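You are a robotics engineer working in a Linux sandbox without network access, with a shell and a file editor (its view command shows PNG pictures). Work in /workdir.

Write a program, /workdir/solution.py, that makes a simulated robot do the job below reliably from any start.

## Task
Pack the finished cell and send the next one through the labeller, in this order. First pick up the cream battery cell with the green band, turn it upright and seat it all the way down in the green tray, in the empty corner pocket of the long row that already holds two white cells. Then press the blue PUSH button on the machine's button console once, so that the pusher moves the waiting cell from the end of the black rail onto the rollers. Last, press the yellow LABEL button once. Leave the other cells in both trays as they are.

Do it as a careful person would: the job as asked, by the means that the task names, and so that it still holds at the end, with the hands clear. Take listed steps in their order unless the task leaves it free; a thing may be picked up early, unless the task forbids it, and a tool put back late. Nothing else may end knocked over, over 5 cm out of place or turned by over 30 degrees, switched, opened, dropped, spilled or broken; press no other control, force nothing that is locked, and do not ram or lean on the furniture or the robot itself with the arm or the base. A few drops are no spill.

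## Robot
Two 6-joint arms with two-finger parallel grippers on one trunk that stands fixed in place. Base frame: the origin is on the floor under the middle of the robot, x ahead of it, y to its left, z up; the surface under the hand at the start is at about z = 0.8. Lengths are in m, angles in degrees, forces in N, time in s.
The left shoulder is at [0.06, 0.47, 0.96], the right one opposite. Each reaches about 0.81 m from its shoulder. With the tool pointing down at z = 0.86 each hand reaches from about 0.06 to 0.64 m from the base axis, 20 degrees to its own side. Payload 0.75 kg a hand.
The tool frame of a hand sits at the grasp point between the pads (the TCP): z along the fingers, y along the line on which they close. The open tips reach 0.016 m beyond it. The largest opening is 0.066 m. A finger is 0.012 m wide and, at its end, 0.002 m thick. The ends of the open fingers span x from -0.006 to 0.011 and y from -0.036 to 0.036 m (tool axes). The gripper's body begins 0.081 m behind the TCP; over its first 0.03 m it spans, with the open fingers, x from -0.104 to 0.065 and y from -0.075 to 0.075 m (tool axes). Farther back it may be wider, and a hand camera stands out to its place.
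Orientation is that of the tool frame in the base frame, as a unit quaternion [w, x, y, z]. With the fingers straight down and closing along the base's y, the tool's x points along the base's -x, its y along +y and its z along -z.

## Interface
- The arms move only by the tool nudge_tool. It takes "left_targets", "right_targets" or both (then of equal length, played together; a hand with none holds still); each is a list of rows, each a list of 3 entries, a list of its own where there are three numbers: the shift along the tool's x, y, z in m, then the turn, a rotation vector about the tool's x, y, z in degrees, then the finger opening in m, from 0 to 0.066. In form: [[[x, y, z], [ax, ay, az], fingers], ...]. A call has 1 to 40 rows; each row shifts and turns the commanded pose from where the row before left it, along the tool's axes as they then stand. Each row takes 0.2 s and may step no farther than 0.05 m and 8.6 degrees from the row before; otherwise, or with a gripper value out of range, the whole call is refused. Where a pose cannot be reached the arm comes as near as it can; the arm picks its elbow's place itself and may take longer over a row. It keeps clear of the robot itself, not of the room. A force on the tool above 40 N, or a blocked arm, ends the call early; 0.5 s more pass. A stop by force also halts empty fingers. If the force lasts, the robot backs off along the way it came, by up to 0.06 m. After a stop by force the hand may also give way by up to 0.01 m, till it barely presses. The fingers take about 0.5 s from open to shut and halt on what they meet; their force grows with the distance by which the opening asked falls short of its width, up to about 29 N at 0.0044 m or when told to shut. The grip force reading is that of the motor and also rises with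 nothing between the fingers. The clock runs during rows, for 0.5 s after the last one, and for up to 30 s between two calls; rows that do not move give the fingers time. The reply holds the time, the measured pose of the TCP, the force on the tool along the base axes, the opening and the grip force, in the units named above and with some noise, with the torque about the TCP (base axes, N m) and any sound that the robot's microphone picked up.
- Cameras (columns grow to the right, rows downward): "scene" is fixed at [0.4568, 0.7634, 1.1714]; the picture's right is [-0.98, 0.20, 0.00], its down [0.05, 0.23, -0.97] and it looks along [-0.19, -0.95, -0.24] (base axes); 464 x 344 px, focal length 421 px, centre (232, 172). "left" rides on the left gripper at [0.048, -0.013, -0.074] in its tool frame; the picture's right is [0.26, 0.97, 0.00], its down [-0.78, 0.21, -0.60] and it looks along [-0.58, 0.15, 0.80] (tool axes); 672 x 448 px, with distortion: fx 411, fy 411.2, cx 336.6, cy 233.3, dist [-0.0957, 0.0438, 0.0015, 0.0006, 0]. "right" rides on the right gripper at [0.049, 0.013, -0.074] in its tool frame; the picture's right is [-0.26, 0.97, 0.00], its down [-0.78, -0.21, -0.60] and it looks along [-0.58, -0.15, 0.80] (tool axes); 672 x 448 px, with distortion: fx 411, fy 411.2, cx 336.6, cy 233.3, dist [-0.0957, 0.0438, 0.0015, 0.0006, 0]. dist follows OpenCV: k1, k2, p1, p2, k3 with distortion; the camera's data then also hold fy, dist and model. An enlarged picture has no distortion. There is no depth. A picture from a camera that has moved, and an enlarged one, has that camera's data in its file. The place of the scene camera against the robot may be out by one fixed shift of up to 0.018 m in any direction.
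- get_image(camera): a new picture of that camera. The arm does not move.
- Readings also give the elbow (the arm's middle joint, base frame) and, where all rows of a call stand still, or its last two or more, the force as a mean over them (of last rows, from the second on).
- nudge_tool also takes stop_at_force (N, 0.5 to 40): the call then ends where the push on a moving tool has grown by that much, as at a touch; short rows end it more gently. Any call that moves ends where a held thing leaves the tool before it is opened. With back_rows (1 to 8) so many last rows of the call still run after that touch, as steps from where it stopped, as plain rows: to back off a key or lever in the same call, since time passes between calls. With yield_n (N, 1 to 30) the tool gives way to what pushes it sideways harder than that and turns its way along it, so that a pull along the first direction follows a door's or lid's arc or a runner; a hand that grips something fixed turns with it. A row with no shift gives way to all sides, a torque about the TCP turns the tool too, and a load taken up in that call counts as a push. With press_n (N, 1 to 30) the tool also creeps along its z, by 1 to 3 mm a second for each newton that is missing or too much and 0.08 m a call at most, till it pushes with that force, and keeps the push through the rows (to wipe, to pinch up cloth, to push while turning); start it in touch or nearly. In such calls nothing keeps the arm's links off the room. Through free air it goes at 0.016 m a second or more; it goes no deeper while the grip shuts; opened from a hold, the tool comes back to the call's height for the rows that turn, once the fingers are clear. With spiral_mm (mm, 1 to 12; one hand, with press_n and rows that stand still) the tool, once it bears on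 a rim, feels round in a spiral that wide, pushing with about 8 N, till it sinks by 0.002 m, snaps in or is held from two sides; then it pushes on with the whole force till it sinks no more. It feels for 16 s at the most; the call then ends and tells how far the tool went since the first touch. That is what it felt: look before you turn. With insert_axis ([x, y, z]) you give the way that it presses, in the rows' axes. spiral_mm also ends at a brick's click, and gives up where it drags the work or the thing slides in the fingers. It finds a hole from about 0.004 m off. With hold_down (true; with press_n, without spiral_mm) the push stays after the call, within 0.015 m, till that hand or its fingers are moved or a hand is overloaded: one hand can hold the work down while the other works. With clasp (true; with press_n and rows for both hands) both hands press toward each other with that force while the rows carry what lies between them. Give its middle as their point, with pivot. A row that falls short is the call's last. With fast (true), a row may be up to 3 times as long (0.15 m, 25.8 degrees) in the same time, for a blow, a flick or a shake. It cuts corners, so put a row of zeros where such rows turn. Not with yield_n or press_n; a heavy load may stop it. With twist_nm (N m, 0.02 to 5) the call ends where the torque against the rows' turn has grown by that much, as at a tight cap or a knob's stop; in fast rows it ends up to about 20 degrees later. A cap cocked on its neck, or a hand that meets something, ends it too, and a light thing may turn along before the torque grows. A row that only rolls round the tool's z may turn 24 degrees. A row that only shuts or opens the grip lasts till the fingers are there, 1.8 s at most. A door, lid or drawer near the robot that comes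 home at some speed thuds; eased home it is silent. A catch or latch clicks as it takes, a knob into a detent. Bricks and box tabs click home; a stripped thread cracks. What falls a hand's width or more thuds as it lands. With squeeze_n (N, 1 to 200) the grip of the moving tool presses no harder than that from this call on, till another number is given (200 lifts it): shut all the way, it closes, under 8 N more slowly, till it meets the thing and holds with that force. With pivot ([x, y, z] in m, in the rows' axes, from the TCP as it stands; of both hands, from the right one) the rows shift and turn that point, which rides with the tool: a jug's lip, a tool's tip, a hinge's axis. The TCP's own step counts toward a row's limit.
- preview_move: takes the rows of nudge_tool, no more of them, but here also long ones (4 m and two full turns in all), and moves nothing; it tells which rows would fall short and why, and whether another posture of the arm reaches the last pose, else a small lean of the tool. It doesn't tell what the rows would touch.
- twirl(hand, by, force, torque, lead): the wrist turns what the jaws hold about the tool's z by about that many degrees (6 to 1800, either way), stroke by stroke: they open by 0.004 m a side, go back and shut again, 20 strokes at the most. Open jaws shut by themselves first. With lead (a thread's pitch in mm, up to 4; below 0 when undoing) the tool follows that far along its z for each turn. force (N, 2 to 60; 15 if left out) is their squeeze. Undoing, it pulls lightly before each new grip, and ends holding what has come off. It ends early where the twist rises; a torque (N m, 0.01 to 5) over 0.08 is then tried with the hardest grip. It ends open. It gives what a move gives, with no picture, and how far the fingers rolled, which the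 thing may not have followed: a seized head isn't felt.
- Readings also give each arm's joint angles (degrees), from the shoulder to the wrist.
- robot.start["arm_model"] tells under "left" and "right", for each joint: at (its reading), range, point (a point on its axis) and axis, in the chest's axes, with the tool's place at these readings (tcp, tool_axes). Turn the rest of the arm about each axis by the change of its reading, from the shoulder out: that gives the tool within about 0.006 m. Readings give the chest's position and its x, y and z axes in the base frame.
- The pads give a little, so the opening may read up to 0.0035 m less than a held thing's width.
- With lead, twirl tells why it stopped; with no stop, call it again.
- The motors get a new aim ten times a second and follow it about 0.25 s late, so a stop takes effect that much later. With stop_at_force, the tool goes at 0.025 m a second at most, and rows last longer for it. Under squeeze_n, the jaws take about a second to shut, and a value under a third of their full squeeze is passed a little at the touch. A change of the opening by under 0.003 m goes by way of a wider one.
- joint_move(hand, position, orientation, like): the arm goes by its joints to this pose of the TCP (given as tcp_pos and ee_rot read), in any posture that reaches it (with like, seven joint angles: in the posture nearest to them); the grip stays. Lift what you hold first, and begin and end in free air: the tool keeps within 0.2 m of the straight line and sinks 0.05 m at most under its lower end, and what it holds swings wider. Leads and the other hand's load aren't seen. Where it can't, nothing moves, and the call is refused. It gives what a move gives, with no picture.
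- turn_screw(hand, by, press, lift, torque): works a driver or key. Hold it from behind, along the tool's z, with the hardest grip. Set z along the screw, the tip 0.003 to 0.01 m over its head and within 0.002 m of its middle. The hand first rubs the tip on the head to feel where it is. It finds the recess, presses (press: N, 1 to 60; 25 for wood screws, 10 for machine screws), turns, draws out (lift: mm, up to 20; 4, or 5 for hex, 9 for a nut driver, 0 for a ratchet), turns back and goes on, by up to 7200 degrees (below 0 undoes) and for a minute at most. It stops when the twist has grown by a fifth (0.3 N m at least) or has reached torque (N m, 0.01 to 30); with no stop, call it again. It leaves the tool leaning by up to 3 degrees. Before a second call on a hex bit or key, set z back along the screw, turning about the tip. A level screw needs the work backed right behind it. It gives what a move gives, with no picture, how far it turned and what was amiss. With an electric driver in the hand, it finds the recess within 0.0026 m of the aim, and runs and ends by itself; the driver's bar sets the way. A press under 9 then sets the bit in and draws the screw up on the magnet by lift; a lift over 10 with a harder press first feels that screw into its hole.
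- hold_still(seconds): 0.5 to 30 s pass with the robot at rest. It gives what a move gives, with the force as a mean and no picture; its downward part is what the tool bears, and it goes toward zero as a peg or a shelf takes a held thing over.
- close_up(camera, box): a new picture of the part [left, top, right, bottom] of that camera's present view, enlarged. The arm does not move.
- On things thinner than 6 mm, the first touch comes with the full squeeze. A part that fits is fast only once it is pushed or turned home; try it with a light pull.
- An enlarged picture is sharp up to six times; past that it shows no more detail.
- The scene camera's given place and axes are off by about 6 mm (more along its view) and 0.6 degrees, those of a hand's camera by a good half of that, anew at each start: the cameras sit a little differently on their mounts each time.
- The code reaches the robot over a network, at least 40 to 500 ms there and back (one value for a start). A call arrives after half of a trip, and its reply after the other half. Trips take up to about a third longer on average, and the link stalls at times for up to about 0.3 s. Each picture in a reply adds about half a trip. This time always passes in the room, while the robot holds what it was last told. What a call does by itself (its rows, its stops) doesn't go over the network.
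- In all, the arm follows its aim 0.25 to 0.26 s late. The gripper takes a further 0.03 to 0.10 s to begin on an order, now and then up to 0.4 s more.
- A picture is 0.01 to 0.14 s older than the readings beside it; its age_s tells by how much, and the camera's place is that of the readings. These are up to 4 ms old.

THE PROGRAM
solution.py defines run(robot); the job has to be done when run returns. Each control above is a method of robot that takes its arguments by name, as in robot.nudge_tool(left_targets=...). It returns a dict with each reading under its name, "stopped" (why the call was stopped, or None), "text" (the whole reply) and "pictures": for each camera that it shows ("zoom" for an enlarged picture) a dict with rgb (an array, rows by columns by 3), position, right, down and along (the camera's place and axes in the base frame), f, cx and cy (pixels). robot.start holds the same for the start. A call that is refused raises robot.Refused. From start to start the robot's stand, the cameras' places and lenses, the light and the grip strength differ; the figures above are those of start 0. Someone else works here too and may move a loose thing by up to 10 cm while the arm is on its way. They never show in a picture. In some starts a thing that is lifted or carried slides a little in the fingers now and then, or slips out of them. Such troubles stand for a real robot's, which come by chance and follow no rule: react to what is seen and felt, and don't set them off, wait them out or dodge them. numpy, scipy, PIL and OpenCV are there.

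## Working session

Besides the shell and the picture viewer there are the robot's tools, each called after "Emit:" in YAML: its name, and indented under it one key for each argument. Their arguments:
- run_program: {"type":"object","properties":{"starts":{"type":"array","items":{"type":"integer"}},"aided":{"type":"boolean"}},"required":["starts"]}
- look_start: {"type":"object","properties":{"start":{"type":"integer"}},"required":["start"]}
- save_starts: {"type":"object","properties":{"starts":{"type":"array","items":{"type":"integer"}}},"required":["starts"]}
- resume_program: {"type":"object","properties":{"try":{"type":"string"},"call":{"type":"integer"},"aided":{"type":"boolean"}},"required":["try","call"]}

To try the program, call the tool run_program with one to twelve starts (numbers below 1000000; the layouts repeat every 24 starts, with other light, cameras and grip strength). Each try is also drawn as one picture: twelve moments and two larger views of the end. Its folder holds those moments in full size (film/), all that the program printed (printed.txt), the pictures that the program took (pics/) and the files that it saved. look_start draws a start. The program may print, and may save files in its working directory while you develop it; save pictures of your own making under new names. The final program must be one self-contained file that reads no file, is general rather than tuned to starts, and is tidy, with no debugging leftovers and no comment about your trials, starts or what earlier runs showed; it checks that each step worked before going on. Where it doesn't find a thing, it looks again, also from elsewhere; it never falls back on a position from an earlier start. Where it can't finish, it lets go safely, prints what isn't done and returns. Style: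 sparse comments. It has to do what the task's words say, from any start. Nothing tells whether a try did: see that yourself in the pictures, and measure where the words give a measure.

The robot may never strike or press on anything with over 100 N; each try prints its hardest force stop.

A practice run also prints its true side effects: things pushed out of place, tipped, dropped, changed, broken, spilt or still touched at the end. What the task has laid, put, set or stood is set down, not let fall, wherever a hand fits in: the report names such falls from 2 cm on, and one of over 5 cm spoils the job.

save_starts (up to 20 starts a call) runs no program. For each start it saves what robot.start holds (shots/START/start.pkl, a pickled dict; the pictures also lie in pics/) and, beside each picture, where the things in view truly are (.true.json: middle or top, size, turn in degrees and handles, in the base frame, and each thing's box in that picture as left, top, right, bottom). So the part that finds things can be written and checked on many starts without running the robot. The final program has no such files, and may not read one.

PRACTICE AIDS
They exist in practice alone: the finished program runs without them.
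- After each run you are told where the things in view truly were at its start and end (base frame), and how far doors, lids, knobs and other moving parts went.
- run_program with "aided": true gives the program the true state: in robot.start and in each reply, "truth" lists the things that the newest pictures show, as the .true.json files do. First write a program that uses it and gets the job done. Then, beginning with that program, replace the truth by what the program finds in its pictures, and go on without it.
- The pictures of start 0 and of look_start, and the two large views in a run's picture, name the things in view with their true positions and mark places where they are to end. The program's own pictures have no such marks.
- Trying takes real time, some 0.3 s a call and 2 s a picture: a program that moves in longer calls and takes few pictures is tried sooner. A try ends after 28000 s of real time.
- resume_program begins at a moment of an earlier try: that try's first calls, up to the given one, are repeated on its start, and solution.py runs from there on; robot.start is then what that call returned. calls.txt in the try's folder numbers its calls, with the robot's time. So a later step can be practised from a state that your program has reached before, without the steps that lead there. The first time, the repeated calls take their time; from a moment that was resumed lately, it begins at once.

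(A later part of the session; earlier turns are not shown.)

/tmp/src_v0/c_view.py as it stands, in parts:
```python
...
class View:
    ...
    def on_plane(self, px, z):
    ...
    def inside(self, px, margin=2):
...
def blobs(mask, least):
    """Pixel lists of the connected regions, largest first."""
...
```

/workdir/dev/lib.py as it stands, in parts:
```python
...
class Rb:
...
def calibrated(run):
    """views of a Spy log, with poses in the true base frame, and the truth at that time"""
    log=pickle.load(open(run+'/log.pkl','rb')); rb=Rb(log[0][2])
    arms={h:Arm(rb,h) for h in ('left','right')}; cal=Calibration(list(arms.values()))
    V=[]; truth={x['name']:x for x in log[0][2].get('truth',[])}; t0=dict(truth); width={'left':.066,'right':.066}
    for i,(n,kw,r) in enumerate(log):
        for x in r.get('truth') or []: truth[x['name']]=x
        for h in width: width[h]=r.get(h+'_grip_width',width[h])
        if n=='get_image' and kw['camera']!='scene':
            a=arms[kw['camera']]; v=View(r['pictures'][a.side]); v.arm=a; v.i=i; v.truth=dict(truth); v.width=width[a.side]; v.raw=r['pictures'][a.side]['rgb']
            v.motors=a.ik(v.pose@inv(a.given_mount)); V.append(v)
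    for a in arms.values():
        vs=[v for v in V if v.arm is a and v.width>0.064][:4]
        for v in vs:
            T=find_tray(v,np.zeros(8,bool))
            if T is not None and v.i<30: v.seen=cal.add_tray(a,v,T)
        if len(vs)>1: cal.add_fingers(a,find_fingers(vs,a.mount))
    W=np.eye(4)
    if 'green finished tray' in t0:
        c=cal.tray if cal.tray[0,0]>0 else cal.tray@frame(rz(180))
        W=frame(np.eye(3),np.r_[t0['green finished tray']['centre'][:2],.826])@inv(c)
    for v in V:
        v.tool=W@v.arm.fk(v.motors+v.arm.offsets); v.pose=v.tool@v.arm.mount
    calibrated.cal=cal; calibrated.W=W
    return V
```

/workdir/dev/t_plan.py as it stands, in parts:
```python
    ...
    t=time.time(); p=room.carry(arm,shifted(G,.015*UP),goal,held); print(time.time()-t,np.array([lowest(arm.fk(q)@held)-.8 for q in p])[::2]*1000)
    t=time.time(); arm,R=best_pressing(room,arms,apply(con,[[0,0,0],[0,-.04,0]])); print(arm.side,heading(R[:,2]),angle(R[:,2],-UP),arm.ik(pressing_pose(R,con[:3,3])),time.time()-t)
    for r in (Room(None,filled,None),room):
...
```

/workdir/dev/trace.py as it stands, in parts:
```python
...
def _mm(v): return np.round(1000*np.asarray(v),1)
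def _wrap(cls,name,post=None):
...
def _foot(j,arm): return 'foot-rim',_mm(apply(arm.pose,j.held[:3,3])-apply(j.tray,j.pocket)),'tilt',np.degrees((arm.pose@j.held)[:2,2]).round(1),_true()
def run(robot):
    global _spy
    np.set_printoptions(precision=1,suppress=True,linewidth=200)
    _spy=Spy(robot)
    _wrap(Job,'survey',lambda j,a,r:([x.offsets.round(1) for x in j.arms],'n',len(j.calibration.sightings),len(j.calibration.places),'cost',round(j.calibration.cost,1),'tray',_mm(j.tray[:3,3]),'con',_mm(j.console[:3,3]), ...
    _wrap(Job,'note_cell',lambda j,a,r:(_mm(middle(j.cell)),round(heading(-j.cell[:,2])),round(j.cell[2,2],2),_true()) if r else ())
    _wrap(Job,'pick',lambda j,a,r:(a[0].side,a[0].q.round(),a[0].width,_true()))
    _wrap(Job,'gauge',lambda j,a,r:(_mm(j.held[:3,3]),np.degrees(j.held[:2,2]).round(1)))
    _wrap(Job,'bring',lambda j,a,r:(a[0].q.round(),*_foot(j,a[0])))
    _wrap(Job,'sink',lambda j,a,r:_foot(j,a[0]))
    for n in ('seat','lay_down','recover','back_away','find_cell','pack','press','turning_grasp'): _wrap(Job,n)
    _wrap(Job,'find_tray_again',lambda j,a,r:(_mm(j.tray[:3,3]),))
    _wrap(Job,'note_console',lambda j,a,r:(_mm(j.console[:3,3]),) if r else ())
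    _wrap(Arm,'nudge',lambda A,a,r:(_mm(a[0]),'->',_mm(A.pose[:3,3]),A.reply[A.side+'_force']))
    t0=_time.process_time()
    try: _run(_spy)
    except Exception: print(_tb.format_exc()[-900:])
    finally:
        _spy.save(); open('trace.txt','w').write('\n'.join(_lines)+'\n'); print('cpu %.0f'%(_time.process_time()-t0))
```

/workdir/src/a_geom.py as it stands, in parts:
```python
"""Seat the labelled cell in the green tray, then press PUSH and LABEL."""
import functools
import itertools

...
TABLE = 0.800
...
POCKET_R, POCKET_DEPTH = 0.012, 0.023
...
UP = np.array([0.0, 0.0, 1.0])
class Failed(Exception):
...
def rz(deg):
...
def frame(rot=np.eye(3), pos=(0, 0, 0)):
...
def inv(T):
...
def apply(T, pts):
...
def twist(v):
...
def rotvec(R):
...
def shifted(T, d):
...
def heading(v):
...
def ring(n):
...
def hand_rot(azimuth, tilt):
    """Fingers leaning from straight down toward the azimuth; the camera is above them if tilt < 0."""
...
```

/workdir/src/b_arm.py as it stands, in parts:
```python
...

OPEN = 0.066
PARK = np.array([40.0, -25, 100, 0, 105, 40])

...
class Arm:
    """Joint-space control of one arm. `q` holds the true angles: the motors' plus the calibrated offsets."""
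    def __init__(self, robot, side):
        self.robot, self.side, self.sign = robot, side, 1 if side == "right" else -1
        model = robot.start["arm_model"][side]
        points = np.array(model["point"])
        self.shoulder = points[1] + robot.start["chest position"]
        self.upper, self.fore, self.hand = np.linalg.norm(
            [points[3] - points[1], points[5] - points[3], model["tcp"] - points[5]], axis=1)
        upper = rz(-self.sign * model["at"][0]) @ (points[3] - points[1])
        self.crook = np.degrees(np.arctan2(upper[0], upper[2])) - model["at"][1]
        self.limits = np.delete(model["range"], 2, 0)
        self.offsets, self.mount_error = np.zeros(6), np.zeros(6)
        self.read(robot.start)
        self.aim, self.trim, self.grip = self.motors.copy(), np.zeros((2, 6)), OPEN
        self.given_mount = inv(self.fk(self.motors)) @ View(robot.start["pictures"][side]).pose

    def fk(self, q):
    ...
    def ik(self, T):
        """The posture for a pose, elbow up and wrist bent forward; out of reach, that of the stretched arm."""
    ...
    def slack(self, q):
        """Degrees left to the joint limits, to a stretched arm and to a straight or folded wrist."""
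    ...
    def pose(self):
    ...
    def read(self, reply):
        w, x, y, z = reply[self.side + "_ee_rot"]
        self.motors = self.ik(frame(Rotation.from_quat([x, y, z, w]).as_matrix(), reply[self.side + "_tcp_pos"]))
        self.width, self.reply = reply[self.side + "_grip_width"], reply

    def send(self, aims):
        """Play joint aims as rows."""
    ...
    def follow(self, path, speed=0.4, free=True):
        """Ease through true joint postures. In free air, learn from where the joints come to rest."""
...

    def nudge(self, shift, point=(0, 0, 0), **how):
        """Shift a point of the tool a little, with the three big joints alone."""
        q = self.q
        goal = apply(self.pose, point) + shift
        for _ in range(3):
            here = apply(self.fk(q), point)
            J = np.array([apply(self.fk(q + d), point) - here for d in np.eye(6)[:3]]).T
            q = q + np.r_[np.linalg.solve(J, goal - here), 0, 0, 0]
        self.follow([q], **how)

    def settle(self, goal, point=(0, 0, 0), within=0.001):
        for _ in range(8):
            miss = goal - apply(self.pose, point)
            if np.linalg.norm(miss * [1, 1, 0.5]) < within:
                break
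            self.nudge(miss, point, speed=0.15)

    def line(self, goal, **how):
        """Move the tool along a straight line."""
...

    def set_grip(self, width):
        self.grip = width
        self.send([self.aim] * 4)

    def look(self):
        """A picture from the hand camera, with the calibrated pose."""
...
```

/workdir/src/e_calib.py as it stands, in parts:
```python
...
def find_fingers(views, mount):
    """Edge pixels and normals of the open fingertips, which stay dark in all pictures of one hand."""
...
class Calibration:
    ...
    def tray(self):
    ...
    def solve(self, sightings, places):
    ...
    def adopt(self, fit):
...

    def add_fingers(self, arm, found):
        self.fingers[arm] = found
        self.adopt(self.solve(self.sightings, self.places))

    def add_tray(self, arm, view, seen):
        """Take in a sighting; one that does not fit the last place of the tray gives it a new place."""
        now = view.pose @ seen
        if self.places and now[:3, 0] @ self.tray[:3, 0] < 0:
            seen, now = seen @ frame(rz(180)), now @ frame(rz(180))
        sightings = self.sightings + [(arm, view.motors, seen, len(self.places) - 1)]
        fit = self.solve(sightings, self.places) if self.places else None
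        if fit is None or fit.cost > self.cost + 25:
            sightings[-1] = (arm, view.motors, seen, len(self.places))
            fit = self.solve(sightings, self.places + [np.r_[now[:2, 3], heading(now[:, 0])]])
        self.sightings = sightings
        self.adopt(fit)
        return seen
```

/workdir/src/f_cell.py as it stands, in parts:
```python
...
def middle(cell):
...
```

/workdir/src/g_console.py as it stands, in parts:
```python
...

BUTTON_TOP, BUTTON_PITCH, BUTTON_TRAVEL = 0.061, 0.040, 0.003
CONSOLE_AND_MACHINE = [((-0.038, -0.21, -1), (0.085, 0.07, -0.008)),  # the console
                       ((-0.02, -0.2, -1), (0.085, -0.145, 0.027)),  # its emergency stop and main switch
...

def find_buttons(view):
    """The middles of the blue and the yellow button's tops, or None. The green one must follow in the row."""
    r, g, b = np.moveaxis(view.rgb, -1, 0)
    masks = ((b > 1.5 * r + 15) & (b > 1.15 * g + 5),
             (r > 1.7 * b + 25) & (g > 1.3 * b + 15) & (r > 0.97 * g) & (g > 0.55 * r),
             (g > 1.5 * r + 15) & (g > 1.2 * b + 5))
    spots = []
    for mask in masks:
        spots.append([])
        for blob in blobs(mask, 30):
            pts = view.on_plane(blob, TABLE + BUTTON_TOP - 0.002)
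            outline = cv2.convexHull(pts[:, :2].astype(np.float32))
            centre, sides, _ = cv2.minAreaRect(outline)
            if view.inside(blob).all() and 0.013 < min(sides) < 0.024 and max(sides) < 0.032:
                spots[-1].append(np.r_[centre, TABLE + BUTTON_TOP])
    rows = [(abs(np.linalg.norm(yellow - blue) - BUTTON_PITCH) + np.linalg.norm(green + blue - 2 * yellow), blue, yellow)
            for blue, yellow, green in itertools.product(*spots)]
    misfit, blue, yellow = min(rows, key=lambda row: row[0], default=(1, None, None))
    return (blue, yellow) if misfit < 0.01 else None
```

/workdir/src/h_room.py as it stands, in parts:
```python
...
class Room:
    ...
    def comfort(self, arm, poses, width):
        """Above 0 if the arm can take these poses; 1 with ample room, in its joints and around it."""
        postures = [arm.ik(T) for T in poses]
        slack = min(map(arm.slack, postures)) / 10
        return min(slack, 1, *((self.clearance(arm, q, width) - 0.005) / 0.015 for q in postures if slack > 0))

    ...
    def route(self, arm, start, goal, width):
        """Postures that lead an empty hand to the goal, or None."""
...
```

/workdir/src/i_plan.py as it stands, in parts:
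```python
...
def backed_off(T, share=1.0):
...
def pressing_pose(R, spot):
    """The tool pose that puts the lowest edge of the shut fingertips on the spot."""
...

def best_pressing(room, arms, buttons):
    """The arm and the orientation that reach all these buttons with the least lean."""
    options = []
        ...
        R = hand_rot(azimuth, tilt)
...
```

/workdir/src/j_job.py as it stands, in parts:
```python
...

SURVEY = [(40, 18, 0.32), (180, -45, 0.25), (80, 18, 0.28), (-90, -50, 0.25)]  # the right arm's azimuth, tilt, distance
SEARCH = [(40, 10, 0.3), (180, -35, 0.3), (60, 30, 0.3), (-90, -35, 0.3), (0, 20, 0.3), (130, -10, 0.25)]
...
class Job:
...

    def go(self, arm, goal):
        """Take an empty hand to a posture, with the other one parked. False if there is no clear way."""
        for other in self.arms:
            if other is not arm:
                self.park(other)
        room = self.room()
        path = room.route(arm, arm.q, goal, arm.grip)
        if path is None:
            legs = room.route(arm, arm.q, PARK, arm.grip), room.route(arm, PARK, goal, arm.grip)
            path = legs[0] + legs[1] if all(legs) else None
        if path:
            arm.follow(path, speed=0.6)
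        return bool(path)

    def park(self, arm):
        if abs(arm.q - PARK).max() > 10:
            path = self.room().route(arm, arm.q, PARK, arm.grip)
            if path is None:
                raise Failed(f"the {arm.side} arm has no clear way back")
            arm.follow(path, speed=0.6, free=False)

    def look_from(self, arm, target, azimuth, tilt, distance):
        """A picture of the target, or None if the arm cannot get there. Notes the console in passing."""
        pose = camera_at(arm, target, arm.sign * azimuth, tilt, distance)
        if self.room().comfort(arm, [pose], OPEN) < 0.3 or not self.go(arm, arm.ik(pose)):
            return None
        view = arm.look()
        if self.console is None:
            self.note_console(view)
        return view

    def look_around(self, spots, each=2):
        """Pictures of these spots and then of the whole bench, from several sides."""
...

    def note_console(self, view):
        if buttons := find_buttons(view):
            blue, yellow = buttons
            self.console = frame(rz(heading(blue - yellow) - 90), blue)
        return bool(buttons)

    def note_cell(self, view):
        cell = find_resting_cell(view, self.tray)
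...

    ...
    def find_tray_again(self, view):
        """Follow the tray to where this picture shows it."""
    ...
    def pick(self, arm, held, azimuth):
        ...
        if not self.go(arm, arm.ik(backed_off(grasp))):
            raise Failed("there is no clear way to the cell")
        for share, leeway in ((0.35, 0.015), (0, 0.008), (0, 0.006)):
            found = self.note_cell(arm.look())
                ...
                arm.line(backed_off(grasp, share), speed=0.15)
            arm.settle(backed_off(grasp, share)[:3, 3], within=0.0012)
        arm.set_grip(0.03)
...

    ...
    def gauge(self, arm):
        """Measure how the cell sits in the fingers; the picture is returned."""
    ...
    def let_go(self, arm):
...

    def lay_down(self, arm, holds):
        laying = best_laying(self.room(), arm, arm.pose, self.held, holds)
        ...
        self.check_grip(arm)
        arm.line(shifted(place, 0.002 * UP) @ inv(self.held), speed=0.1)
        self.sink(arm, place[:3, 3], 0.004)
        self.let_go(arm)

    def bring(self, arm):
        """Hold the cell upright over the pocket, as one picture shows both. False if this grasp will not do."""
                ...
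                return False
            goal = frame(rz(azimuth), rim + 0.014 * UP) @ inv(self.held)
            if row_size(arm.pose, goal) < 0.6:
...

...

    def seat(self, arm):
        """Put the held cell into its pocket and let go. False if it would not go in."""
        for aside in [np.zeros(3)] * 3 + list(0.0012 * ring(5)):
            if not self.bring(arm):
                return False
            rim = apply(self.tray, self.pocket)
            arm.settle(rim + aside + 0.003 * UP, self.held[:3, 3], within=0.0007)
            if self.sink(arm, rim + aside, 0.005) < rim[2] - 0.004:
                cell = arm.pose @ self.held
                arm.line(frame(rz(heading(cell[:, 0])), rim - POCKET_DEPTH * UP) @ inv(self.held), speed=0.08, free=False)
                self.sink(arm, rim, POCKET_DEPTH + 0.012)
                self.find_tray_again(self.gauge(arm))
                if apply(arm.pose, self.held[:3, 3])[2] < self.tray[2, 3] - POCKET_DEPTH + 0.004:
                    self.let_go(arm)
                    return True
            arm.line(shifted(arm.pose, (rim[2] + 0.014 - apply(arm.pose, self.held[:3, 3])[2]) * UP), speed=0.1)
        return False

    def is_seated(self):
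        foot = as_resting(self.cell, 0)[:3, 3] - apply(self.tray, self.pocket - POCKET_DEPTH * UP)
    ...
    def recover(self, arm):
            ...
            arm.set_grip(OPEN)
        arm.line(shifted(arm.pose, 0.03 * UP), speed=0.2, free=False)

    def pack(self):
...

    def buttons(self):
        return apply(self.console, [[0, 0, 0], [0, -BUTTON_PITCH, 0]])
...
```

```bash
cd /workdir && python3 - <<'E'
import sys
exec(open('/workdir/dev/lib.py').read())
def jac(a,q):
    T=a.fk(q); return np.array([np.r_[(a.fk(q+d*.01)-T)[:3,3],rotvec(a.fk(q+d*.01)@inv(T))]/np.radians(.01) for d in np.eye(6)]).T
for run,lo,hi in (('012_start1',100,140),('012_start2',50,67)):
    log=pickle.load(open('runs/'+run+'/log.pkl','rb')); arms={h:Arm(Rb(log[0][2]),h) for h in ('left','right')}
    cmd={h:a.fk(a.motors) for h,a in arms.items()}
    for i,(n,kw,r) in enumerate(log):
        if n=='nudge_tool':
            h='left' if 'left_targets' in kw else 'right'; a=arms[h]
            for row in kw[h+'_targets']: cmd[h]=cmd[h]@twist(np.r_[row[0],np.radians(row[1])])
            a.read(r); c=a.ik(cmd[h])
            if lo<=i<=hi: print(i,h,a.motors.round(0),'c-q',c-a.motors,(1000*a.pose[:3,3]).round(1),r[h+'_force'],r[h+'_wrist_torque'],r.get('heard',''),r['stopped'] or '')
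        elif n=='hold_still' and lo<=i<=hi: print(i,'hold',r[h+'_force'],r[h+'_wrist_torque'])
E
cat runs/012_start2/printed.txt | head; ls runs/012_start2 runs/012_start2/film
```

```text
102 right [47. 45. 47. -9. 67. 18.] c-q [-0.15  0.04  0.09  0.02 -0.66  0.1 ] [509.6 -36.  932.3] [-12.1, -11.9, -0.8] [-0.03, 0.19, -0.04]  
103 right [46. 51. 46. -9. 61. 18.] c-q [-0.15  0.02  0.33 -0.1  -0.35  0.24] [524.5 -25.9 883.2] [2.9, 4.7, 4.1] [-0.3, 0.17, -0.09]  
104 right [46. 51. 46. -9. 61. 19.] c-q [ 0.07 -2.31  0.5  -0.1  -0.32 -0.07] [522.5 -24.8 884.7] [16.8, 16.3, -2.9] [0.29, -0.08, 0.09]  
105 right [46. 51. 47. -9. 61. 19.] c-q [-0.18  0.16 -0.19 -0.04  0.29 -0.08] [522.7 -26.4 880.6] [6.1, 8.0, 4.8] [-0.17, 0.31, -0.09]  
106 right [46. 50. 47. -9. 61. 19.] c-q [ 0.01 -2.25 -0.05  0.1  -0.3  -0.21] [520.7 -27.6 881.8] [3.6, 3.0, -7.5] [0.27, -0.12, 0.07]  
107 right [46. 51. 47. -9. 61. 19.] c-q [-0.    0.17 -0.36 -0.04 -0.01 -0.04] [522.  -25.3 881.9] [-11.6, -11.8, 1.6] [-0.32, 0.17, 0.03]  
108 right [46. 51. 46. -9. 61. 18.] c-q [-0.23 -2.46  0.23 -0.1  -0.52  0.08] [522.6 -25.1 884.2] [-3.1, -2.1, -8.3] [0.23, -0.18, 0.06]  
109 right [46. 51. 47. -9. 61. 19.] c-q [-0.22  0.62 -0.33  0.11  0.34 -0.04] [524.  -24.4 882.3] [2.6, 3.6, 5.1] [-0.25, 0.28, -0.02]  
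110 right [46. 51. 47. -9. 60. 19.] c-q [-0.17  0.78 -0.8   0.2   0.61 -0.35] [523.1 -26.4 878.4] [-0.8, 1.1, 4.5] [-0.23, 0.19, -0.07]  
111 right [46. 51. 48. -9. 60. 19.] c-q [-0.17  0.59 -0.48  0.26  0.61 -0.32] [521.9 -28.  874. ] [5.7, 6.7, 6.1] [-0.19, 0.27, -0.05] click 
112 right [46. 51. 48. -9. 61. 19.] c-q [-0.17  0.68 -0.02  0.26  0.24 -0.3 ] [521.1 -28.9 873.1] [0.5, 1.7, 7.5] [-0.27, 0.23, -0.06]  
113 right [46. 51. 48. -9. 61. 19.] c-q [-0.12  1.48 -0.3   0.1   0.3  -0.09] [521.4 -28.7 872.9] [-16.3, -17.4, 7.4] [0.21, -0.25, 0.02]  
115 right [46. 50. 47. -9. 61. 18.] c-q [ 0.08 -2.09 -0.33  0.12  0.12 -0.15] [522.5 -26.1 884.7] [9.9, 9.9, -4.8] [-0.12, -0.01, 0.04]  
116 right [47. 44. 47. -8. 67. 18.] c-q [ 0.1  -1.65 -1.47  0.05  0.95 -0.26] [509.  -34.2 943.9] [2.4, 1.7, -7.0] [0.2, -0.29, 0.04]  
117 right [47. 44. 48. -8. 67. 18.] c-q [ 0.11 -1.56 -1.78  0.03  1.33 -0.29] [509.1 -34.  943.3] [11.0, 12.7, 5.2] [-0.28, 0.16, -0.05]  
120 hold [1.7, 1.4, -0.5] [-0.06, -0.06, -0.02]
123 hold [1.1, 1.8, -0.1] [-0.03, -0.06, 0.02]
126 hold [1.1, 1.1, -0.1] [-0.08, -0.05, 0.01]
127 right [44. 37. 61. -8. 60. 16.] c-q [-0.19 -2.1   0.41  0.09 -0.38 -0.42] [510.6 -71.7 938.4] [19.1, 18.8, 1.2] [-0.29, 0.17, -0.05]  
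130 right [44. 37. 61. -7. 60. 15.] c-q [-0.1  -1.96  0.18 -0.16 -0.2   0.21] [510.5 -72.  938.5] [16.3, 16.0, -0.1] [-0.16, 0.1, -0.06]  
131 right [43. 43. 61. -8. 54. 16.] c-q [-0.16  0.25 -0.4  -0.19 -0.36  0.19] [521.2 -66.2 882.3] [-16.0, -15.3, 1.2] [-0.2, 0.27, -0.03]  
132 right [43. 43. 61. -8. 54. 16.] c-q [-0.15  0.2  -0.37 -0.13 -0.34  0.17] [521.8 -66.  882.6] [-14.3, -13.3, -0.5] [0.05, 0.04, -0.02]  
133 right [43. 43. 61. -8. 53. 16.] c-q [-0.14  0.48 -0.56 -0.12  0.43  0.13] [523.1 -64.6 880.1] [-2.2, -1.1, 3.6] [-0.19, 0.31, -0.04]  
134 right [43. 44. 61. -8. 54. 16.] c-q [-0.08  0.36 -0.34 -0.13 -0.04  0.15] [522.7 -66.  876.2] [-12.0, -10.7, 2.0] [-0.07, 0.05, -0.02]  
135 right [43. 44. 61. -8. 54. 16.] c-q [-0.12  0.6  -0.42  0.04  0.23  0.06] [523.6 -65.2 875.4] [-7.3, -5.6, 4.2] [-0.26, 0.23, -0.05]  
136 right [43. 44. 61. -8. 54. 16.] c-q [-0.08  0.65 -0.39 -0.1   0.28  0.16] [524.1 -64.8 874.9] [-6.2, -3.9, 5.0] [-0.24, 0.27, -0.07]  
137 right [43. 45. 60. -8. 54. 16.] c-q [-0.06  1.02 -0.05 -0.14 -0.33  0.36] [524.8 -64.5 872.9] [-18.5, -17.2, 5.0] [0.14, -0.21, 0.03] click 
139 right [43. 43. 61. -8. 54. 16.] c-q [ 0.2  -2.03  0.2  -0.19  0.    0.3 ] [522.4 -66.5 884. ] [19.7, 17.3, -3.3] [0.12, -0.07, 0.04]  
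140 right [44. 37. 60. -7. 62. 15.] c-q [ 0.24 -2.1  -0.25 -0.16 -0.29  0.13] [509.2 -74.4 944.4] [-0.5, -0.3, -8.1] [0.17, -0.33, 0.02]  
50 right [ 73.  52.  62. -52.  85. -64.] c-q [-0.05  0.82 -0.37  0.72 -0.35  0.13] [361.2 -23.9 859.1] [-2.4, -8.8, -0.1] [0.12, -0.01, 0.14]  
51 right [ 76.  49.  57. -51.  92. -68.] c-q [ 0.19 -2.23 -0.69  0.45  0.01 -0.21] [336.4 -11.5 909.2] [0.5, -1.1, -8.4] [0.26, -0.09, 0.3]  
52 right [ 76.  49.  57. -51.  92. -68.] c-q [ 0.14 -2.22 -0.38  0.55 -0.15 -0.32] [336.4 -10.7 911.1] [3.0, 2.5, -7.2] [0.22, -0.04, 0.28]  
53 right [64.  8. 89. -4. 73. 24.] c-q [-0.27 -1.29 -0.07  0.37 -0.05  0.13] [ 264.6  -86.4 1016.7] [7.4, 17.8, 4.0] [-0.35, 0.15, 0.0]  
55 right [ 40.  43.  47.   3.  74. -10.] c-q [-0.16  0.86 -1.37 -0.08  0.25 -0.23] [511.3 -72.7 942.4] [-21.5, -18.3, -4.3] [-0.21, 0.07, 0.0]  
58 right [ 40.  44.  46.   3.  75. -10.] c-q [-0.13  0.39 -0.37 -0.04 -0.16 -0.34] [513.  -71.8 943.2] [-9.0, -6.8, -0.2] [0.02, 0.09, -0.02]  
59 right [ 41.  48.  50.   3.  67. -11.] c-q [ 0.15  0.77 -0.41 -0.13  0.32 -0.27] [519.2 -64.7 885.8] [4.9, 2.5, 6.6] [-0.24, 0.35, 0.0]  
60 right [ 41.  48.  50.   3.  67. -11.] c-q [ 0.15  0.79 -0.64 -0.12  0.05 -0.16] [519.2 -64.8 882.9] [-5.0, -4.3, 4.1] [-0.18, 0.28, -0.04]  
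61 right [ 41.  49.  49.   3.  67. -11.] c-q [ 0.12  0.61 -0.43 -0.03 -0.02 -0.22] [520.1 -64.  879.5] [-17.8, -15.2, 0.5] [-0.04, 0.13, -0.01]  
62 right [ 41.  49.  49.   3.  67. -11.] c-q [ 0.11  0.74 -0.43 -0.08  0.15 -0.22] [521.6 -62.3 877.8] [3.0, 2.2, 5.5] [-0.21, 0.38, -0.01]  
63 right [ 41.  50.  48.   3.  67. -11.] c-q [ 0.14  0.82 -0.28 -0.13 -0.29 -0.09] [522.4 -61.8 877.4] [-12.3, -10.7, 3.8] [-0.22, 0.36, 0.03] click 
64 right [ 41.  51.  46.   3.  67. -11.] c-q [-0.11  0.5   0.55 -0.02  0.11 -0.16] [525.9 -55.8 872.3] [0.7, 0.9, 4.5] [0.13, -0.09, 0.0] click, click, click 
66 right [ 41.  51.  47.   3.  66. -11.] c-q [-0.49 -4.98  2.8  -0.38  0.92  0.06] [525.  -55.  874.8] [-17.8, -13.8, -3.6] [0.19, -0.27, -0.01]  stopped in row 5 (right hand): the force on the tool passed its limit at 40 N (the readings are from after the stop); the commanded pose is now the measured one
Traceback (most recent call last):
  File "solution.py", line 1327, in run
    try: _run(_spy)
         ~~~~^^^^^^
  File "solution.py", line 1273, in run
    job.press(0)
    ~~~~~~~~~^^^
  File "solution.py", line 1299, in g
    try: r=f(self,*a,**k)
           ~^^^^^^^^^^^^^
runs/012_start2:
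calls.txt
film
film.png
log.pkl
pics
printed.txt
solution.py
trace.txt

runs/012_start2/film:
00_0s.png
01_22s.png
02_40s.png
03_50s.png
04_73s.png
05_97s.png
06_110s.png
07_126s.png
08_141s.png
09_150s.png
10_165s.png
11_185s.png
```

```bash
cd /workdir && ls runs/012_start0/pics | grep png | tail -24 | tr '\n' ' '; python3 - <<'E'
import pickle,cv2,numpy as np
ims=[]
for run,ids in (('012_start0',(74,83,106)),('012_start1',(100,114,138))):
    log=pickle.load(open('/workdir/runs/'+run+'/log.pkl','rb'))
    row=[]
    for i in ids:
        p=log[i][2].get('pictures',{}); k=[k for k in p if k!='scene']
        row.append(p[k[0]]['rgb'] if k else np.zeros((448,672,3),np.uint8))
    ims.append(np.hstack(row))
cv2.imwrite('/workdir/pics/press_views.png',cv2.resize(np.vstack(ims)[...,::-1],None,fx=.75,fy=.75,interpolation=cv2.INTER_AREA))
E
```

```text
057_left.png 061_left.png 063_left.png 071_left.png 086_left.png 094_left.png 096_left.png 097_scene.png 106_left.png 111_left.png 112_scene.png 114_left.png 115_scene.png 117_left.png 118_scene.png 121_left.png 122_scene.png 131_left.png 136_left.png 137_scene.png 139_left.png 140_scene.png 142_left.png 143_scene.png 
```

View /workdir/pics/press_views.png

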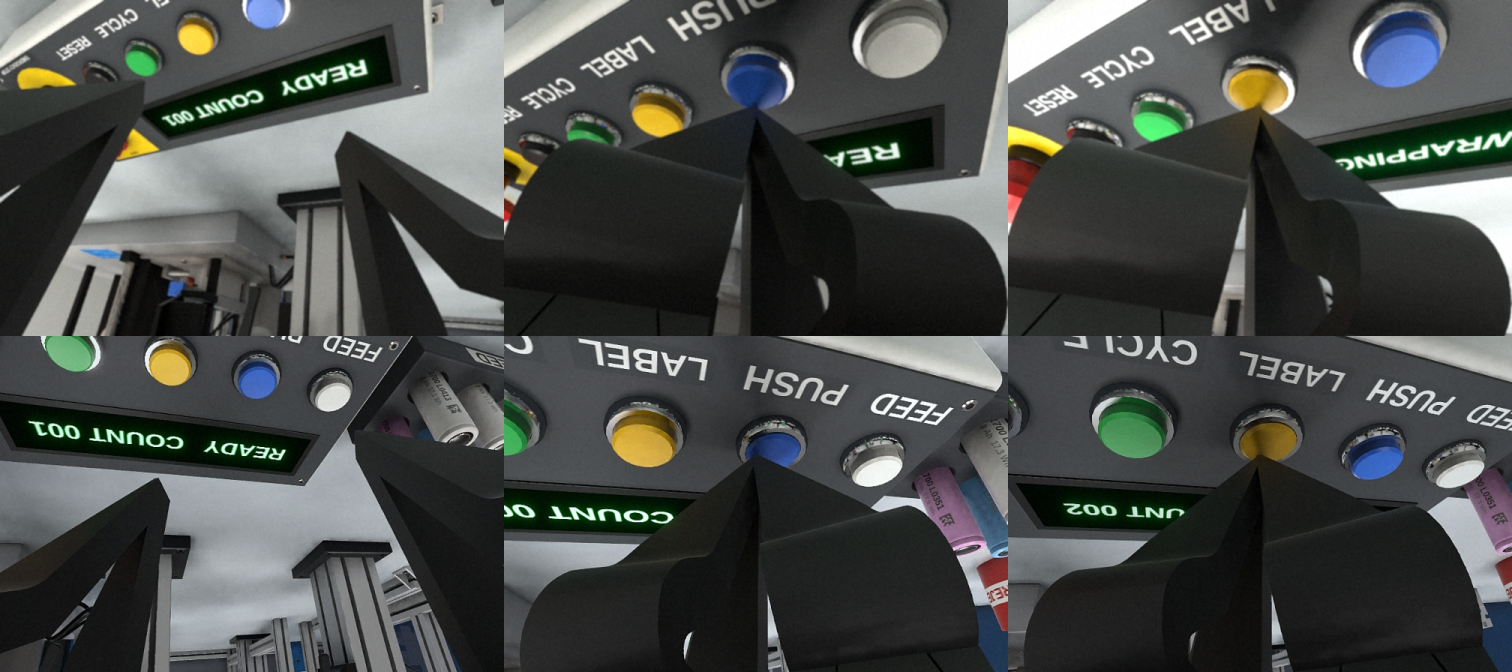

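```bash
cd /workdir && python3 - <<'E'
import re
def sub(path,old,new):
    s=open(path).read(); assert s.count(old)==1,(path,old,s.count(old)); open(path,'w').write(s.replace(old,new))

# arm
sub('src/b_arm.py','''        self.offsets, self.mount_error = np.zeros(6), np.zeros(6)
''','''        self.offsets, self.mount_error, self.clicks = np.zeros(6), np.zeros(6), 0
''')
sub('src/b_arm.py','''        self.width, self.reply = reply[self.side + "_grip_width"], reply
''','''        self.width, self.reply = reply[self.side + "_grip_width"], reply
        self.clicks += str(reply.get("heard")).count("click")
''')
sub('src/b_arm.py','''    def nudge(self, shift, point=(0, 0, 0), **how):
        """Shift a point of the tool a little, with the three big joints alone."""
        q = self.q
        goal = apply(self.pose, point) + shift
''','''    def nudge(self, shift, point=(0, 0, 0), **how):
        """Shift a point of the tool a little with the three big joints; the wrist only keeps it level on the way down."""
        q = self.ik(shifted(self.pose, min(shift[2], 0) * UP))
        goal = apply(self.pose, point) + shift
''')
sub('src/b_arm.py','''    def settle(self, goal, point=(0, 0, 0), within=0.001):
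        for _ in range(8):
            miss = goal - apply(self.pose, point)
            if np.linalg.norm(miss * [1, 1, 0.5]) < within:
                break
            self.nudge(miss, point, speed=0.15)
''','''    def settle(self, goal, within=0.002):
        for _ in range(6):
            miss = goal - self.pose[:3, 3]
            if np.linalg.norm(miss) < within:
                break
            self.nudge(miss, speed=0.15)

    def sink(self, point, spot, free_above):
        """Lower a point of the tool onto a spot in steps that never reverse the shoulder. False if it bears on something."""
        height = np.inf
        for _ in range(40):
            now = apply(self.pose, point)
            if now[2] < spot[2] + 0.001:
                return True
            free = now[2] > free_above
            height = (now[2] if free else min(height, now[2])) - SINK_STEP
            if now[2] - height > 5 * SINK_STEP:
                break
            aside = 0.7 * (spot - now)[:2]
            aside *= SINK_STEP / max(np.linalg.norm(aside), SINK_STEP)
            self.nudge(np.r_[aside, height - now[2]], point, speed=0.08, free=free)
        return False
''')
sub('src/b_arm.py','''OPEN = 0.066
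''','''OPEN, SINK_STEP = 0.066, 0.002
''')

# room
sub('src/h_room.py','''        slack = min(map(arm.slack, postures)) / 10
''','''        slack = min(min(arm.slack(q) / 10, (q[2] - 20) / 50, (q[4] - 5) / 35) for q in postures)
''')
E
python3 dev/t_plan.py
```

```text
[(np.float64(0.99), 'left'), (np.float64(0.36), 'left'), (np.float64(0.88), 'left'), (np.float64(0.68), 'left'), (np.float64(0.55), 'right'), (np.float64(-0.04), 'right'), (np.float64(0.76), 'right'), (np.float64(0.55), 'right')] 0.16191673278808594
1.7703938544492224 left [ 51.98  45.75  72.81 -20.69  90.31 147.25] 0.9948683298050514 90 [ 36.51  22.22 111.01  82.71  41.59  61.93]
0.04305863380432129 [20.   20.69 18.65 19.73 29.2  33.36 31.98 33.15 22.7  19.11 18.65 23.03 37.27 44.54 49.74 52.38 40.  ]
left -50.0 34.999999999999986 [ 42.45  39.94  71.39   7.72  34.15 -12.6 ] 0.24072885513305664
[[1, 1, 1, np.float64(-0.5)], [1, 1, 1, np.float64(-0.4)]]
[[1, 1, 1, 1], [1, 1, 1, 1]]
[(np.float64(0.99), 'left'), (np.float64(0.36), 'left'), (np.float64(0.88), 'left'), (np.float64(0.68), 'left'), (np.float64(0.55), 'right'), (np.float64(-0.04), 'right'), (np.float64(0.83), 'right'), (np.float64(0.62), 'right')] 0.15030360221862793
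1.2877613843991955 left [ 55.14  54.35  55.76 -19.4   99.22 147.06] 0.9879358291776829 80 [39.67 30.29 96.41 73.   48.1  69.4 ]
0.05452990531921387 [20.02 20.4  20.16 23.22 44.39 54.77 56.19 60.57 46.21 22.07 20.95 33.69 42.75 48.5  53.24 40.  ]
right 29.999999999999996 29.999999999999993 [ 47.28  45.36  59.39 -11.72  46.98  23.13] 0.23538923263549805
[[1, np.float64(1.0), 1, np.float64(-0.5)], [1, 1, 1, np.float64(-0.4)]]
[[1, np.float64(1.0), 1, 1], [1, 1, 1, 1]]
[(np.float64(0.99), 'left'), (np.float64(0.36), 'left'), (np.float64(0.88), 'left'), (np.float64(0.68), 'left'), (np.float64(0.71), 'right'), (np.float64(0.32), 'right'), (np.float64(0.86), 'right'), (np.float64(0.65), 'right')] 0.16957902908325195
1.4885240151305683 right [ 53.36  49.01  66.39  32.25  39.91 -57.18] 0.7129984904863974 150 [ 72.83  49.06  60.82 -53.03  88.62 -66.52]
0.09842610359191895 [15.   15.43 15.76 16.08 16.51 17.14 18.06 19.34 21.06 27.95 38.82 44.05 47.91 50.46 40.  ]
right 29.999999999999996 19.999999999999993 [42.61 44.04 59.   -5.08 57.51 14.61] 0.2456505298614502
[[1, np.float64(0.5), 1, np.float64(-0.5)], [1, 1, 1, np.float64(-0.4)]]
[[1, np.float64(0.5), 1, 1], [1, 1, 1, 1]]
```

```bash
cd /workdir && grep -n "def sink\|def settle\|def nudge\|clicks\|SINK_STEP" src/*.py && grep -n "slack = min" src/h_room.py && grep -n "LABEL_FOOT, BAND\|LABEL_R, CAP" src/f_cell.py && grep -n "def press" -A3 src/j_job.py
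```

```text
src/b_arm.py:4:OPEN, SINK_STEP = 0.066, 0.002
src/b_arm.py:36:        self.offsets, self.mount_error, self.clicks = np.zeros(6), np.zeros(6), 0
src/b_arm.py:84:        self.clicks += str(reply.get("heard")).count("click")
src/b_arm.py:130:    def nudge(self, shift, point=(0, 0, 0), **how):
src/b_arm.py:140:    def settle(self, goal, within=0.002):
src/b_arm.py:147:    def sink(self, point, spot, free_above):
src/b_arm.py:155:            height = (now[2] if free else min(height, now[2])) - SINK_STEP
src/b_arm.py:156:            if now[2] - height > 5 * SINK_STEP:
src/b_arm.py:159:            aside *= SINK_STEP / max(np.linalg.norm(aside), SINK_STEP)
src/j_job.py:167:    def sink(self, arm, onto, most):
62:        slack = min(min(arm.slack(q) / 10, (q[2] - 20) / 50, (q[4] - 5) / 35) for q in postures)
5:LABEL_FOOT, BAND_LOW, BAND_HIGH = 0.0047, 0.0548, 0.0621
6:LABEL_R, CAP_RING, CAP_HEIGHT = 0.0109, 0.00758, 0.070
297:    def press(self, which):
298-        arm, R = best_pressing(self.room(), self.arms, self.buttons())
299-        if not self.go(arm, arm.ik(backed_off(pressing_pose(R, self.buttons()[which])))):
300-            raise Failed("there is no clear way to the buttons")
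```

```bash
cd /workdir && python3 - <<'E'
def sub(path,old,new):
    s=open(path).read(); assert s.count(old)==1,(path,old,s.count(old)); open(path,'w').write(s.replace(old,new))
def cut(path,a,b,new):
    s=open(path).read(); i=s.index(a); j=s.index(b,i) if b else len(s); open(path,'w').write(s[:i]+new+s[j:])

cut('src/g_console.py','def find_buttons',None,'''def button_spots(view):
    """The middles of all blue, yellow and green things that could be buttons."""
    r, g, b = np.moveaxis(view.rgb, -1, 0)
    masks = ((b > 1.5 * r + 15) & (b > 1.15 * g + 5),
             (r > 1.7 * b + 25) & (g > 1.3 * b + 15) & (r > 0.97 * g) & (g > 0.55 * r),
             (g > 1.5 * r + 15) & (g > 1.2 * b + 5))
    spots = []
    for mask in masks:
        spots.append([])
        for blob in blobs(mask, 30):
            pts = view.on_plane(blob, TABLE + BUTTON_TOP - 0.002)
            centre, sides, _ = cv2.minAreaRect(pts[:, :2].astype(np.float32))
            if view.inside(blob).all() and 0.013 < min(sides) < 0.024 and max(sides) < 0.032:
                spots[-1].append(np.r_[centre, TABLE + BUTTON_TOP])
    return spots


def console_frame(blue, yellow):
    return frame(rz(heading(blue - yellow) - 90), blue)


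def find_console(view):
    """The console, from its blue, yellow and green buttons in a row, or None."""
    rows = [(abs(np.linalg.norm(yellow - blue) - BUTTON_PITCH) + np.linalg.norm(green + blue - 2 * yellow), blue, yellow)
            for blue, yellow, green in itertools.product(*button_spots(view))]
    misfit, blue, yellow = min(rows, key=lambda row: row[0], default=(1, None, None))
    return console_frame(blue, yellow) if misfit < 0.01 else None


def confirm_console(view, console):
    """The console from close by, where the pitch of two buttons tells their distance, or None."""
    eye = view.pose[:3, 3]
    for pair in map(np.array, itertools.product(*button_spots(view)[:2])):
        pitch = np.linalg.norm(pair[0] - pair[1])
        if abs(pitch - BUTTON_PITCH) < 0.005 and abs(pair - apply(console, BUTTONS)).max() < 0.015:
            return console_frame(*(eye + (pair - eye) * BUTTON_PITCH / pitch))
    return None

''')
sub('src/g_console.py','''BUTTON_TOP, BUTTON_PITCH, BUTTON_TRAVEL = 0.061, 0.040, 0.003
''','''BUTTON_TOP, BUTTON_PITCH = 0.061, 0.040
PUSH, LABEL = BUTTONS = np.array([[0, 0, 0], [0, -BUTTON_PITCH, 0]])
''')

cut('src/i_plan.py','def best_pressing',None,'''def best_pressing(room, arms, console):
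    """The arm and the orientation that suit both buttons best."""
    options, buttons = [], apply(console, BUTTONS)
    for arm, azimuth, tilt in itertools.product(arms, range(-90, 91, 10), range(0, 46, 5)):
        R = hand_rot(azimuth, tilt)
        comfort = room.comfort(arm, [pressing_pose(R, b + h * UP) for b in buttons for h in (0.008, 0.04)], 0.0)
        if comfort > 0:
            options.append((comfort - 0.007 * tilt, arm, R))
    if not options:
        raise Failed("the buttons are out of reach")
    return max(options, key=lambda option: option[0])[1:]
''')

J='src/j_job.py'
cut(J,'    def go(self','    def look_from','''    def go(self, arm, goal):
        """Take an empty hand to a posture, with the other one parked. False if it does not get there."""
        for other in self.arms:
            if other is not arm:
                self.park(other)
        room = self.room()
        path = room.route(arm, arm.q, goal, arm.grip)
        if path is None:
            legs = room.route(arm, arm.q, PARK, arm.grip), room.route(arm, PARK, goal, arm.grip)
            path = legs[0] + legs[1] if all(legs) else None
        try:
            if path:
                arm.follow(path, speed=0.6)
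        except Stopped:
            arm.rise(0.03)
            return False
        return bool(path)

    def park(self, arm):
        for _ in range(4):
            if abs(arm.q - PARK).max() < 10:
                return
            if path := self.room().route(arm, arm.q, PARK, arm.grip):
                with contextlib.suppress(Stopped):
                    return arm.follow(path, speed=0.6, free=False)
            arm.rise(0.03)
        raise Failed(f"the {arm.side} arm has no clear way back")

''')
sub(J,'''        if self.console is None:
            self.note_console(view)
''','''        if self.console is None:
            self.console = find_console(view)
''')
cut(J,'    def note_console','    def note_cell','''    def note_console(self, view):
        console = find_console(view)
        if console is not None:
            self.console = console
        return console is not None

''')
sub(J,'''        if self.console is None:
            self.console = find_console(view)
''','''        if self.console is None:
            self.note_console(view)
''')
sub(J,'''            raise Failed("there is no clear way to the cell")
''','''            return False
''')
sub(J,'arm.settle(backed_off(grasp, share)[:3, 3], within=0.0012)','arm.settle(backed_off(grasp, share)[:3, 3])')
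cut(J,'    def sink(self','    def lay_down','')
sub(J,'''        arm.line(shifted(place, 0.002 * UP) @ inv(self.held), speed=0.1)
        self.sink(arm, place[:3, 3], 0.004)
        self.let_go(arm)
''','''        arm.sink(middle(self.held), middle(place) - 0.003 * UP, middle(place)[2] + 0.006)
        self.let_go(arm)
''')
cut(J,'    def seat(self','    def is_seated','''    def seat(self, arm):
        """Put the held cell into its pocket and let go. False if it would not go in."""
        for aside in [np.zeros(3)] * 3 + list(0.0012 * ring(5)):
            if not self.bring(arm):
                return False
            rim = apply(self.tray, self.pocket)
            arm.sink(self.held[:3, 3], rim + aside - (POCKET_DEPTH + 0.004) * UP, rim[2] + 0.004)
            self.find_tray_again(self.gauge(arm))
            height = apply(arm.pose, self.held[:3, 3])[2] - self.tray[2, 3]
            if height < 0.004 - POCKET_DEPTH:
                self.let_go(arm)
                return True
            arm.rise(HOVER - height)
        return False

''')
s=open(J).read().replace('0.014 * UP','HOVER * UP').replace('SURVEY = [','HOVER = 0.014\nSURVEY = [',1); open(J,'w').write(s)
sub(J,'''        arm.line(shifted(arm.pose, 0.03 * UP), speed=0.2, free=False)
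''','''        arm.rise(0.03)
''')
cut(J,'    def buttons(self',None,'''    def stroke(self, arm, R, button):
        """Aim the shut fingers at a button from close above and push until it clicks or feels solid."""
        clicks, above = arm.clicks, pressing_pose(R, apply(self.console, button) + 0.015 * UP)
        arm.line(above, speed=0.2)
        console = confirm_console(arm.look(), self.console)
        if console is None:
            return
        self.console = console
        ready = pressing_pose(R, apply(console, button) + 0.004 * UP)[:3, 3]
        arm.settle(ready + 0.012 * UP)
        if arm.sink(np.zeros(3), ready, ready[2] + 0.002):
            # The shoulder alone drives the stroke, so that the tip does not slide; elbow and wrist are braced.
            q = arm.q + [0, 0, 0.1, 0, 0.2, 0]
            for turn in (2.0, 2.8, 3.6):
                if arm.clicks == clicks:
                    arm.follow([q + [0, turn, 0, 0, 0, 0]], speed=0.15, free=False)

    def press(self, button):
        """Press a button once; only a stroke that gave no click is repeated."""
        for _ in range(4):
            arm, R = best_pressing(self.room(), self.arms, self.console)
            clicks = arm.clicks
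            arm.set_grip(0.0)
            if self.go(arm, arm.ik(pressing_pose(R, apply(self.console, button) + 0.04 * UP))):
                with contextlib.suppress(Stopped):
                    self.stroke(arm, R, button)
                arm.rise(0.04)
            if arm.clicks > clicks:
                self.robot.hold_still(seconds=4)
                return
            arm.set_grip(OPEN)
            any(map(self.note_console, self.look_around([self.console[:3, 3]])))
        raise Failed("the button did not click")

    def withdraw(self):
        """Put down whatever is still held and take both hands out of the way."""
        for arm in self.arms:
            if self.held is not None and arm.grip == 0:
                self.lay_down(arm, [])
            self.park(arm)


def run(robot):
    job = Job(robot)
    steps = {"find the tray and the console": job.survey,
             "seat the cream cell in the green tray": job.pack,
             "press PUSH": lambda: job.press(PUSH),
             "press LABEL": lambda: job.press(LABEL)}
    try:
        for name in list(steps):
            steps[name]()
            del steps[name]
    except (Failed, Stopped, robot.Refused) as trouble:
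        print(f"Not done: {'; '.join(steps)} ({trouble}).")
    try:
        job.withdraw()
    except (Failed, Stopped, robot.Refused) as trouble:
        print(f"Not done: take the hands clear ({trouble}).")
''')
sub('src/a_geom.py','import functools\n','import contextlib\nimport functools\n')
sub('src/b_arm.py','''    def set_grip(self''','''    def rise(self, height):
        """Go straight up. Friction alone can set off the force stop, so a stop here does not end it."""
        top = shifted(self.pose, height * UP)
        for _ in range(3):
            with contextlib.suppress(Stopped):
                return self.line(top, speed=0.15, free=False)

    def set_grip(self''')
cut('src/e_calib.py','    def add_fingers','    def add_tray','')
sub('dev/lib.py','cal.add_fingers(a,find_fingers(vs,a.mount))','cal.fingers[a]=find_fingers(vs,a.mount); cal.adopt(cal.solve(cal.sightings,cal.places))')
sub('dev/t_plan.py','apply(con,[[0,0,0],[0,-.04,0]])','con')
sub('dev/trace.py',"    _wrap(Job,'sink',lambda j,a,r:_foot(j,a[0]))\n","    _wrap(Arm,'sink',lambda A,a,r:(_mm(apply(A.pose,a[0])-a[1]),))\n    _wrap(Job,'stroke',lambda j,a,r:(a[0].side,a[0].q.round(),'clicks',a[0].clicks,'con',_mm(j.console[:3,3]),'tip-btn',_mm(a[0].pose[:3,3]-pressing_pose(a[1],apply(j.console,a[2]))[:3,3]),'c-q',(a[0].aim-a[0].motors).round(2).tolist()))\n")
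E
python3 dev/t_plan.py | grep -v "^\[\|^0\.\|^1\." ; ./build.sh dev/spy.py dev/trace.py
```

```text
left -50.0 34.999999999999986 [ 42.45  39.94  71.39   7.72  34.15 -12.6 ] 0.33985233306884766
right 40.0 29.999999999999993 [45.46 44.53 60.95 -3.88 44.7   7.5 ] 0.3407113552093506
right 40.0 19.999999999999993 [41.41 43.69 59.64 -0.58 56.68  1.64] 0.38880372047424316
1389 solution.py
```

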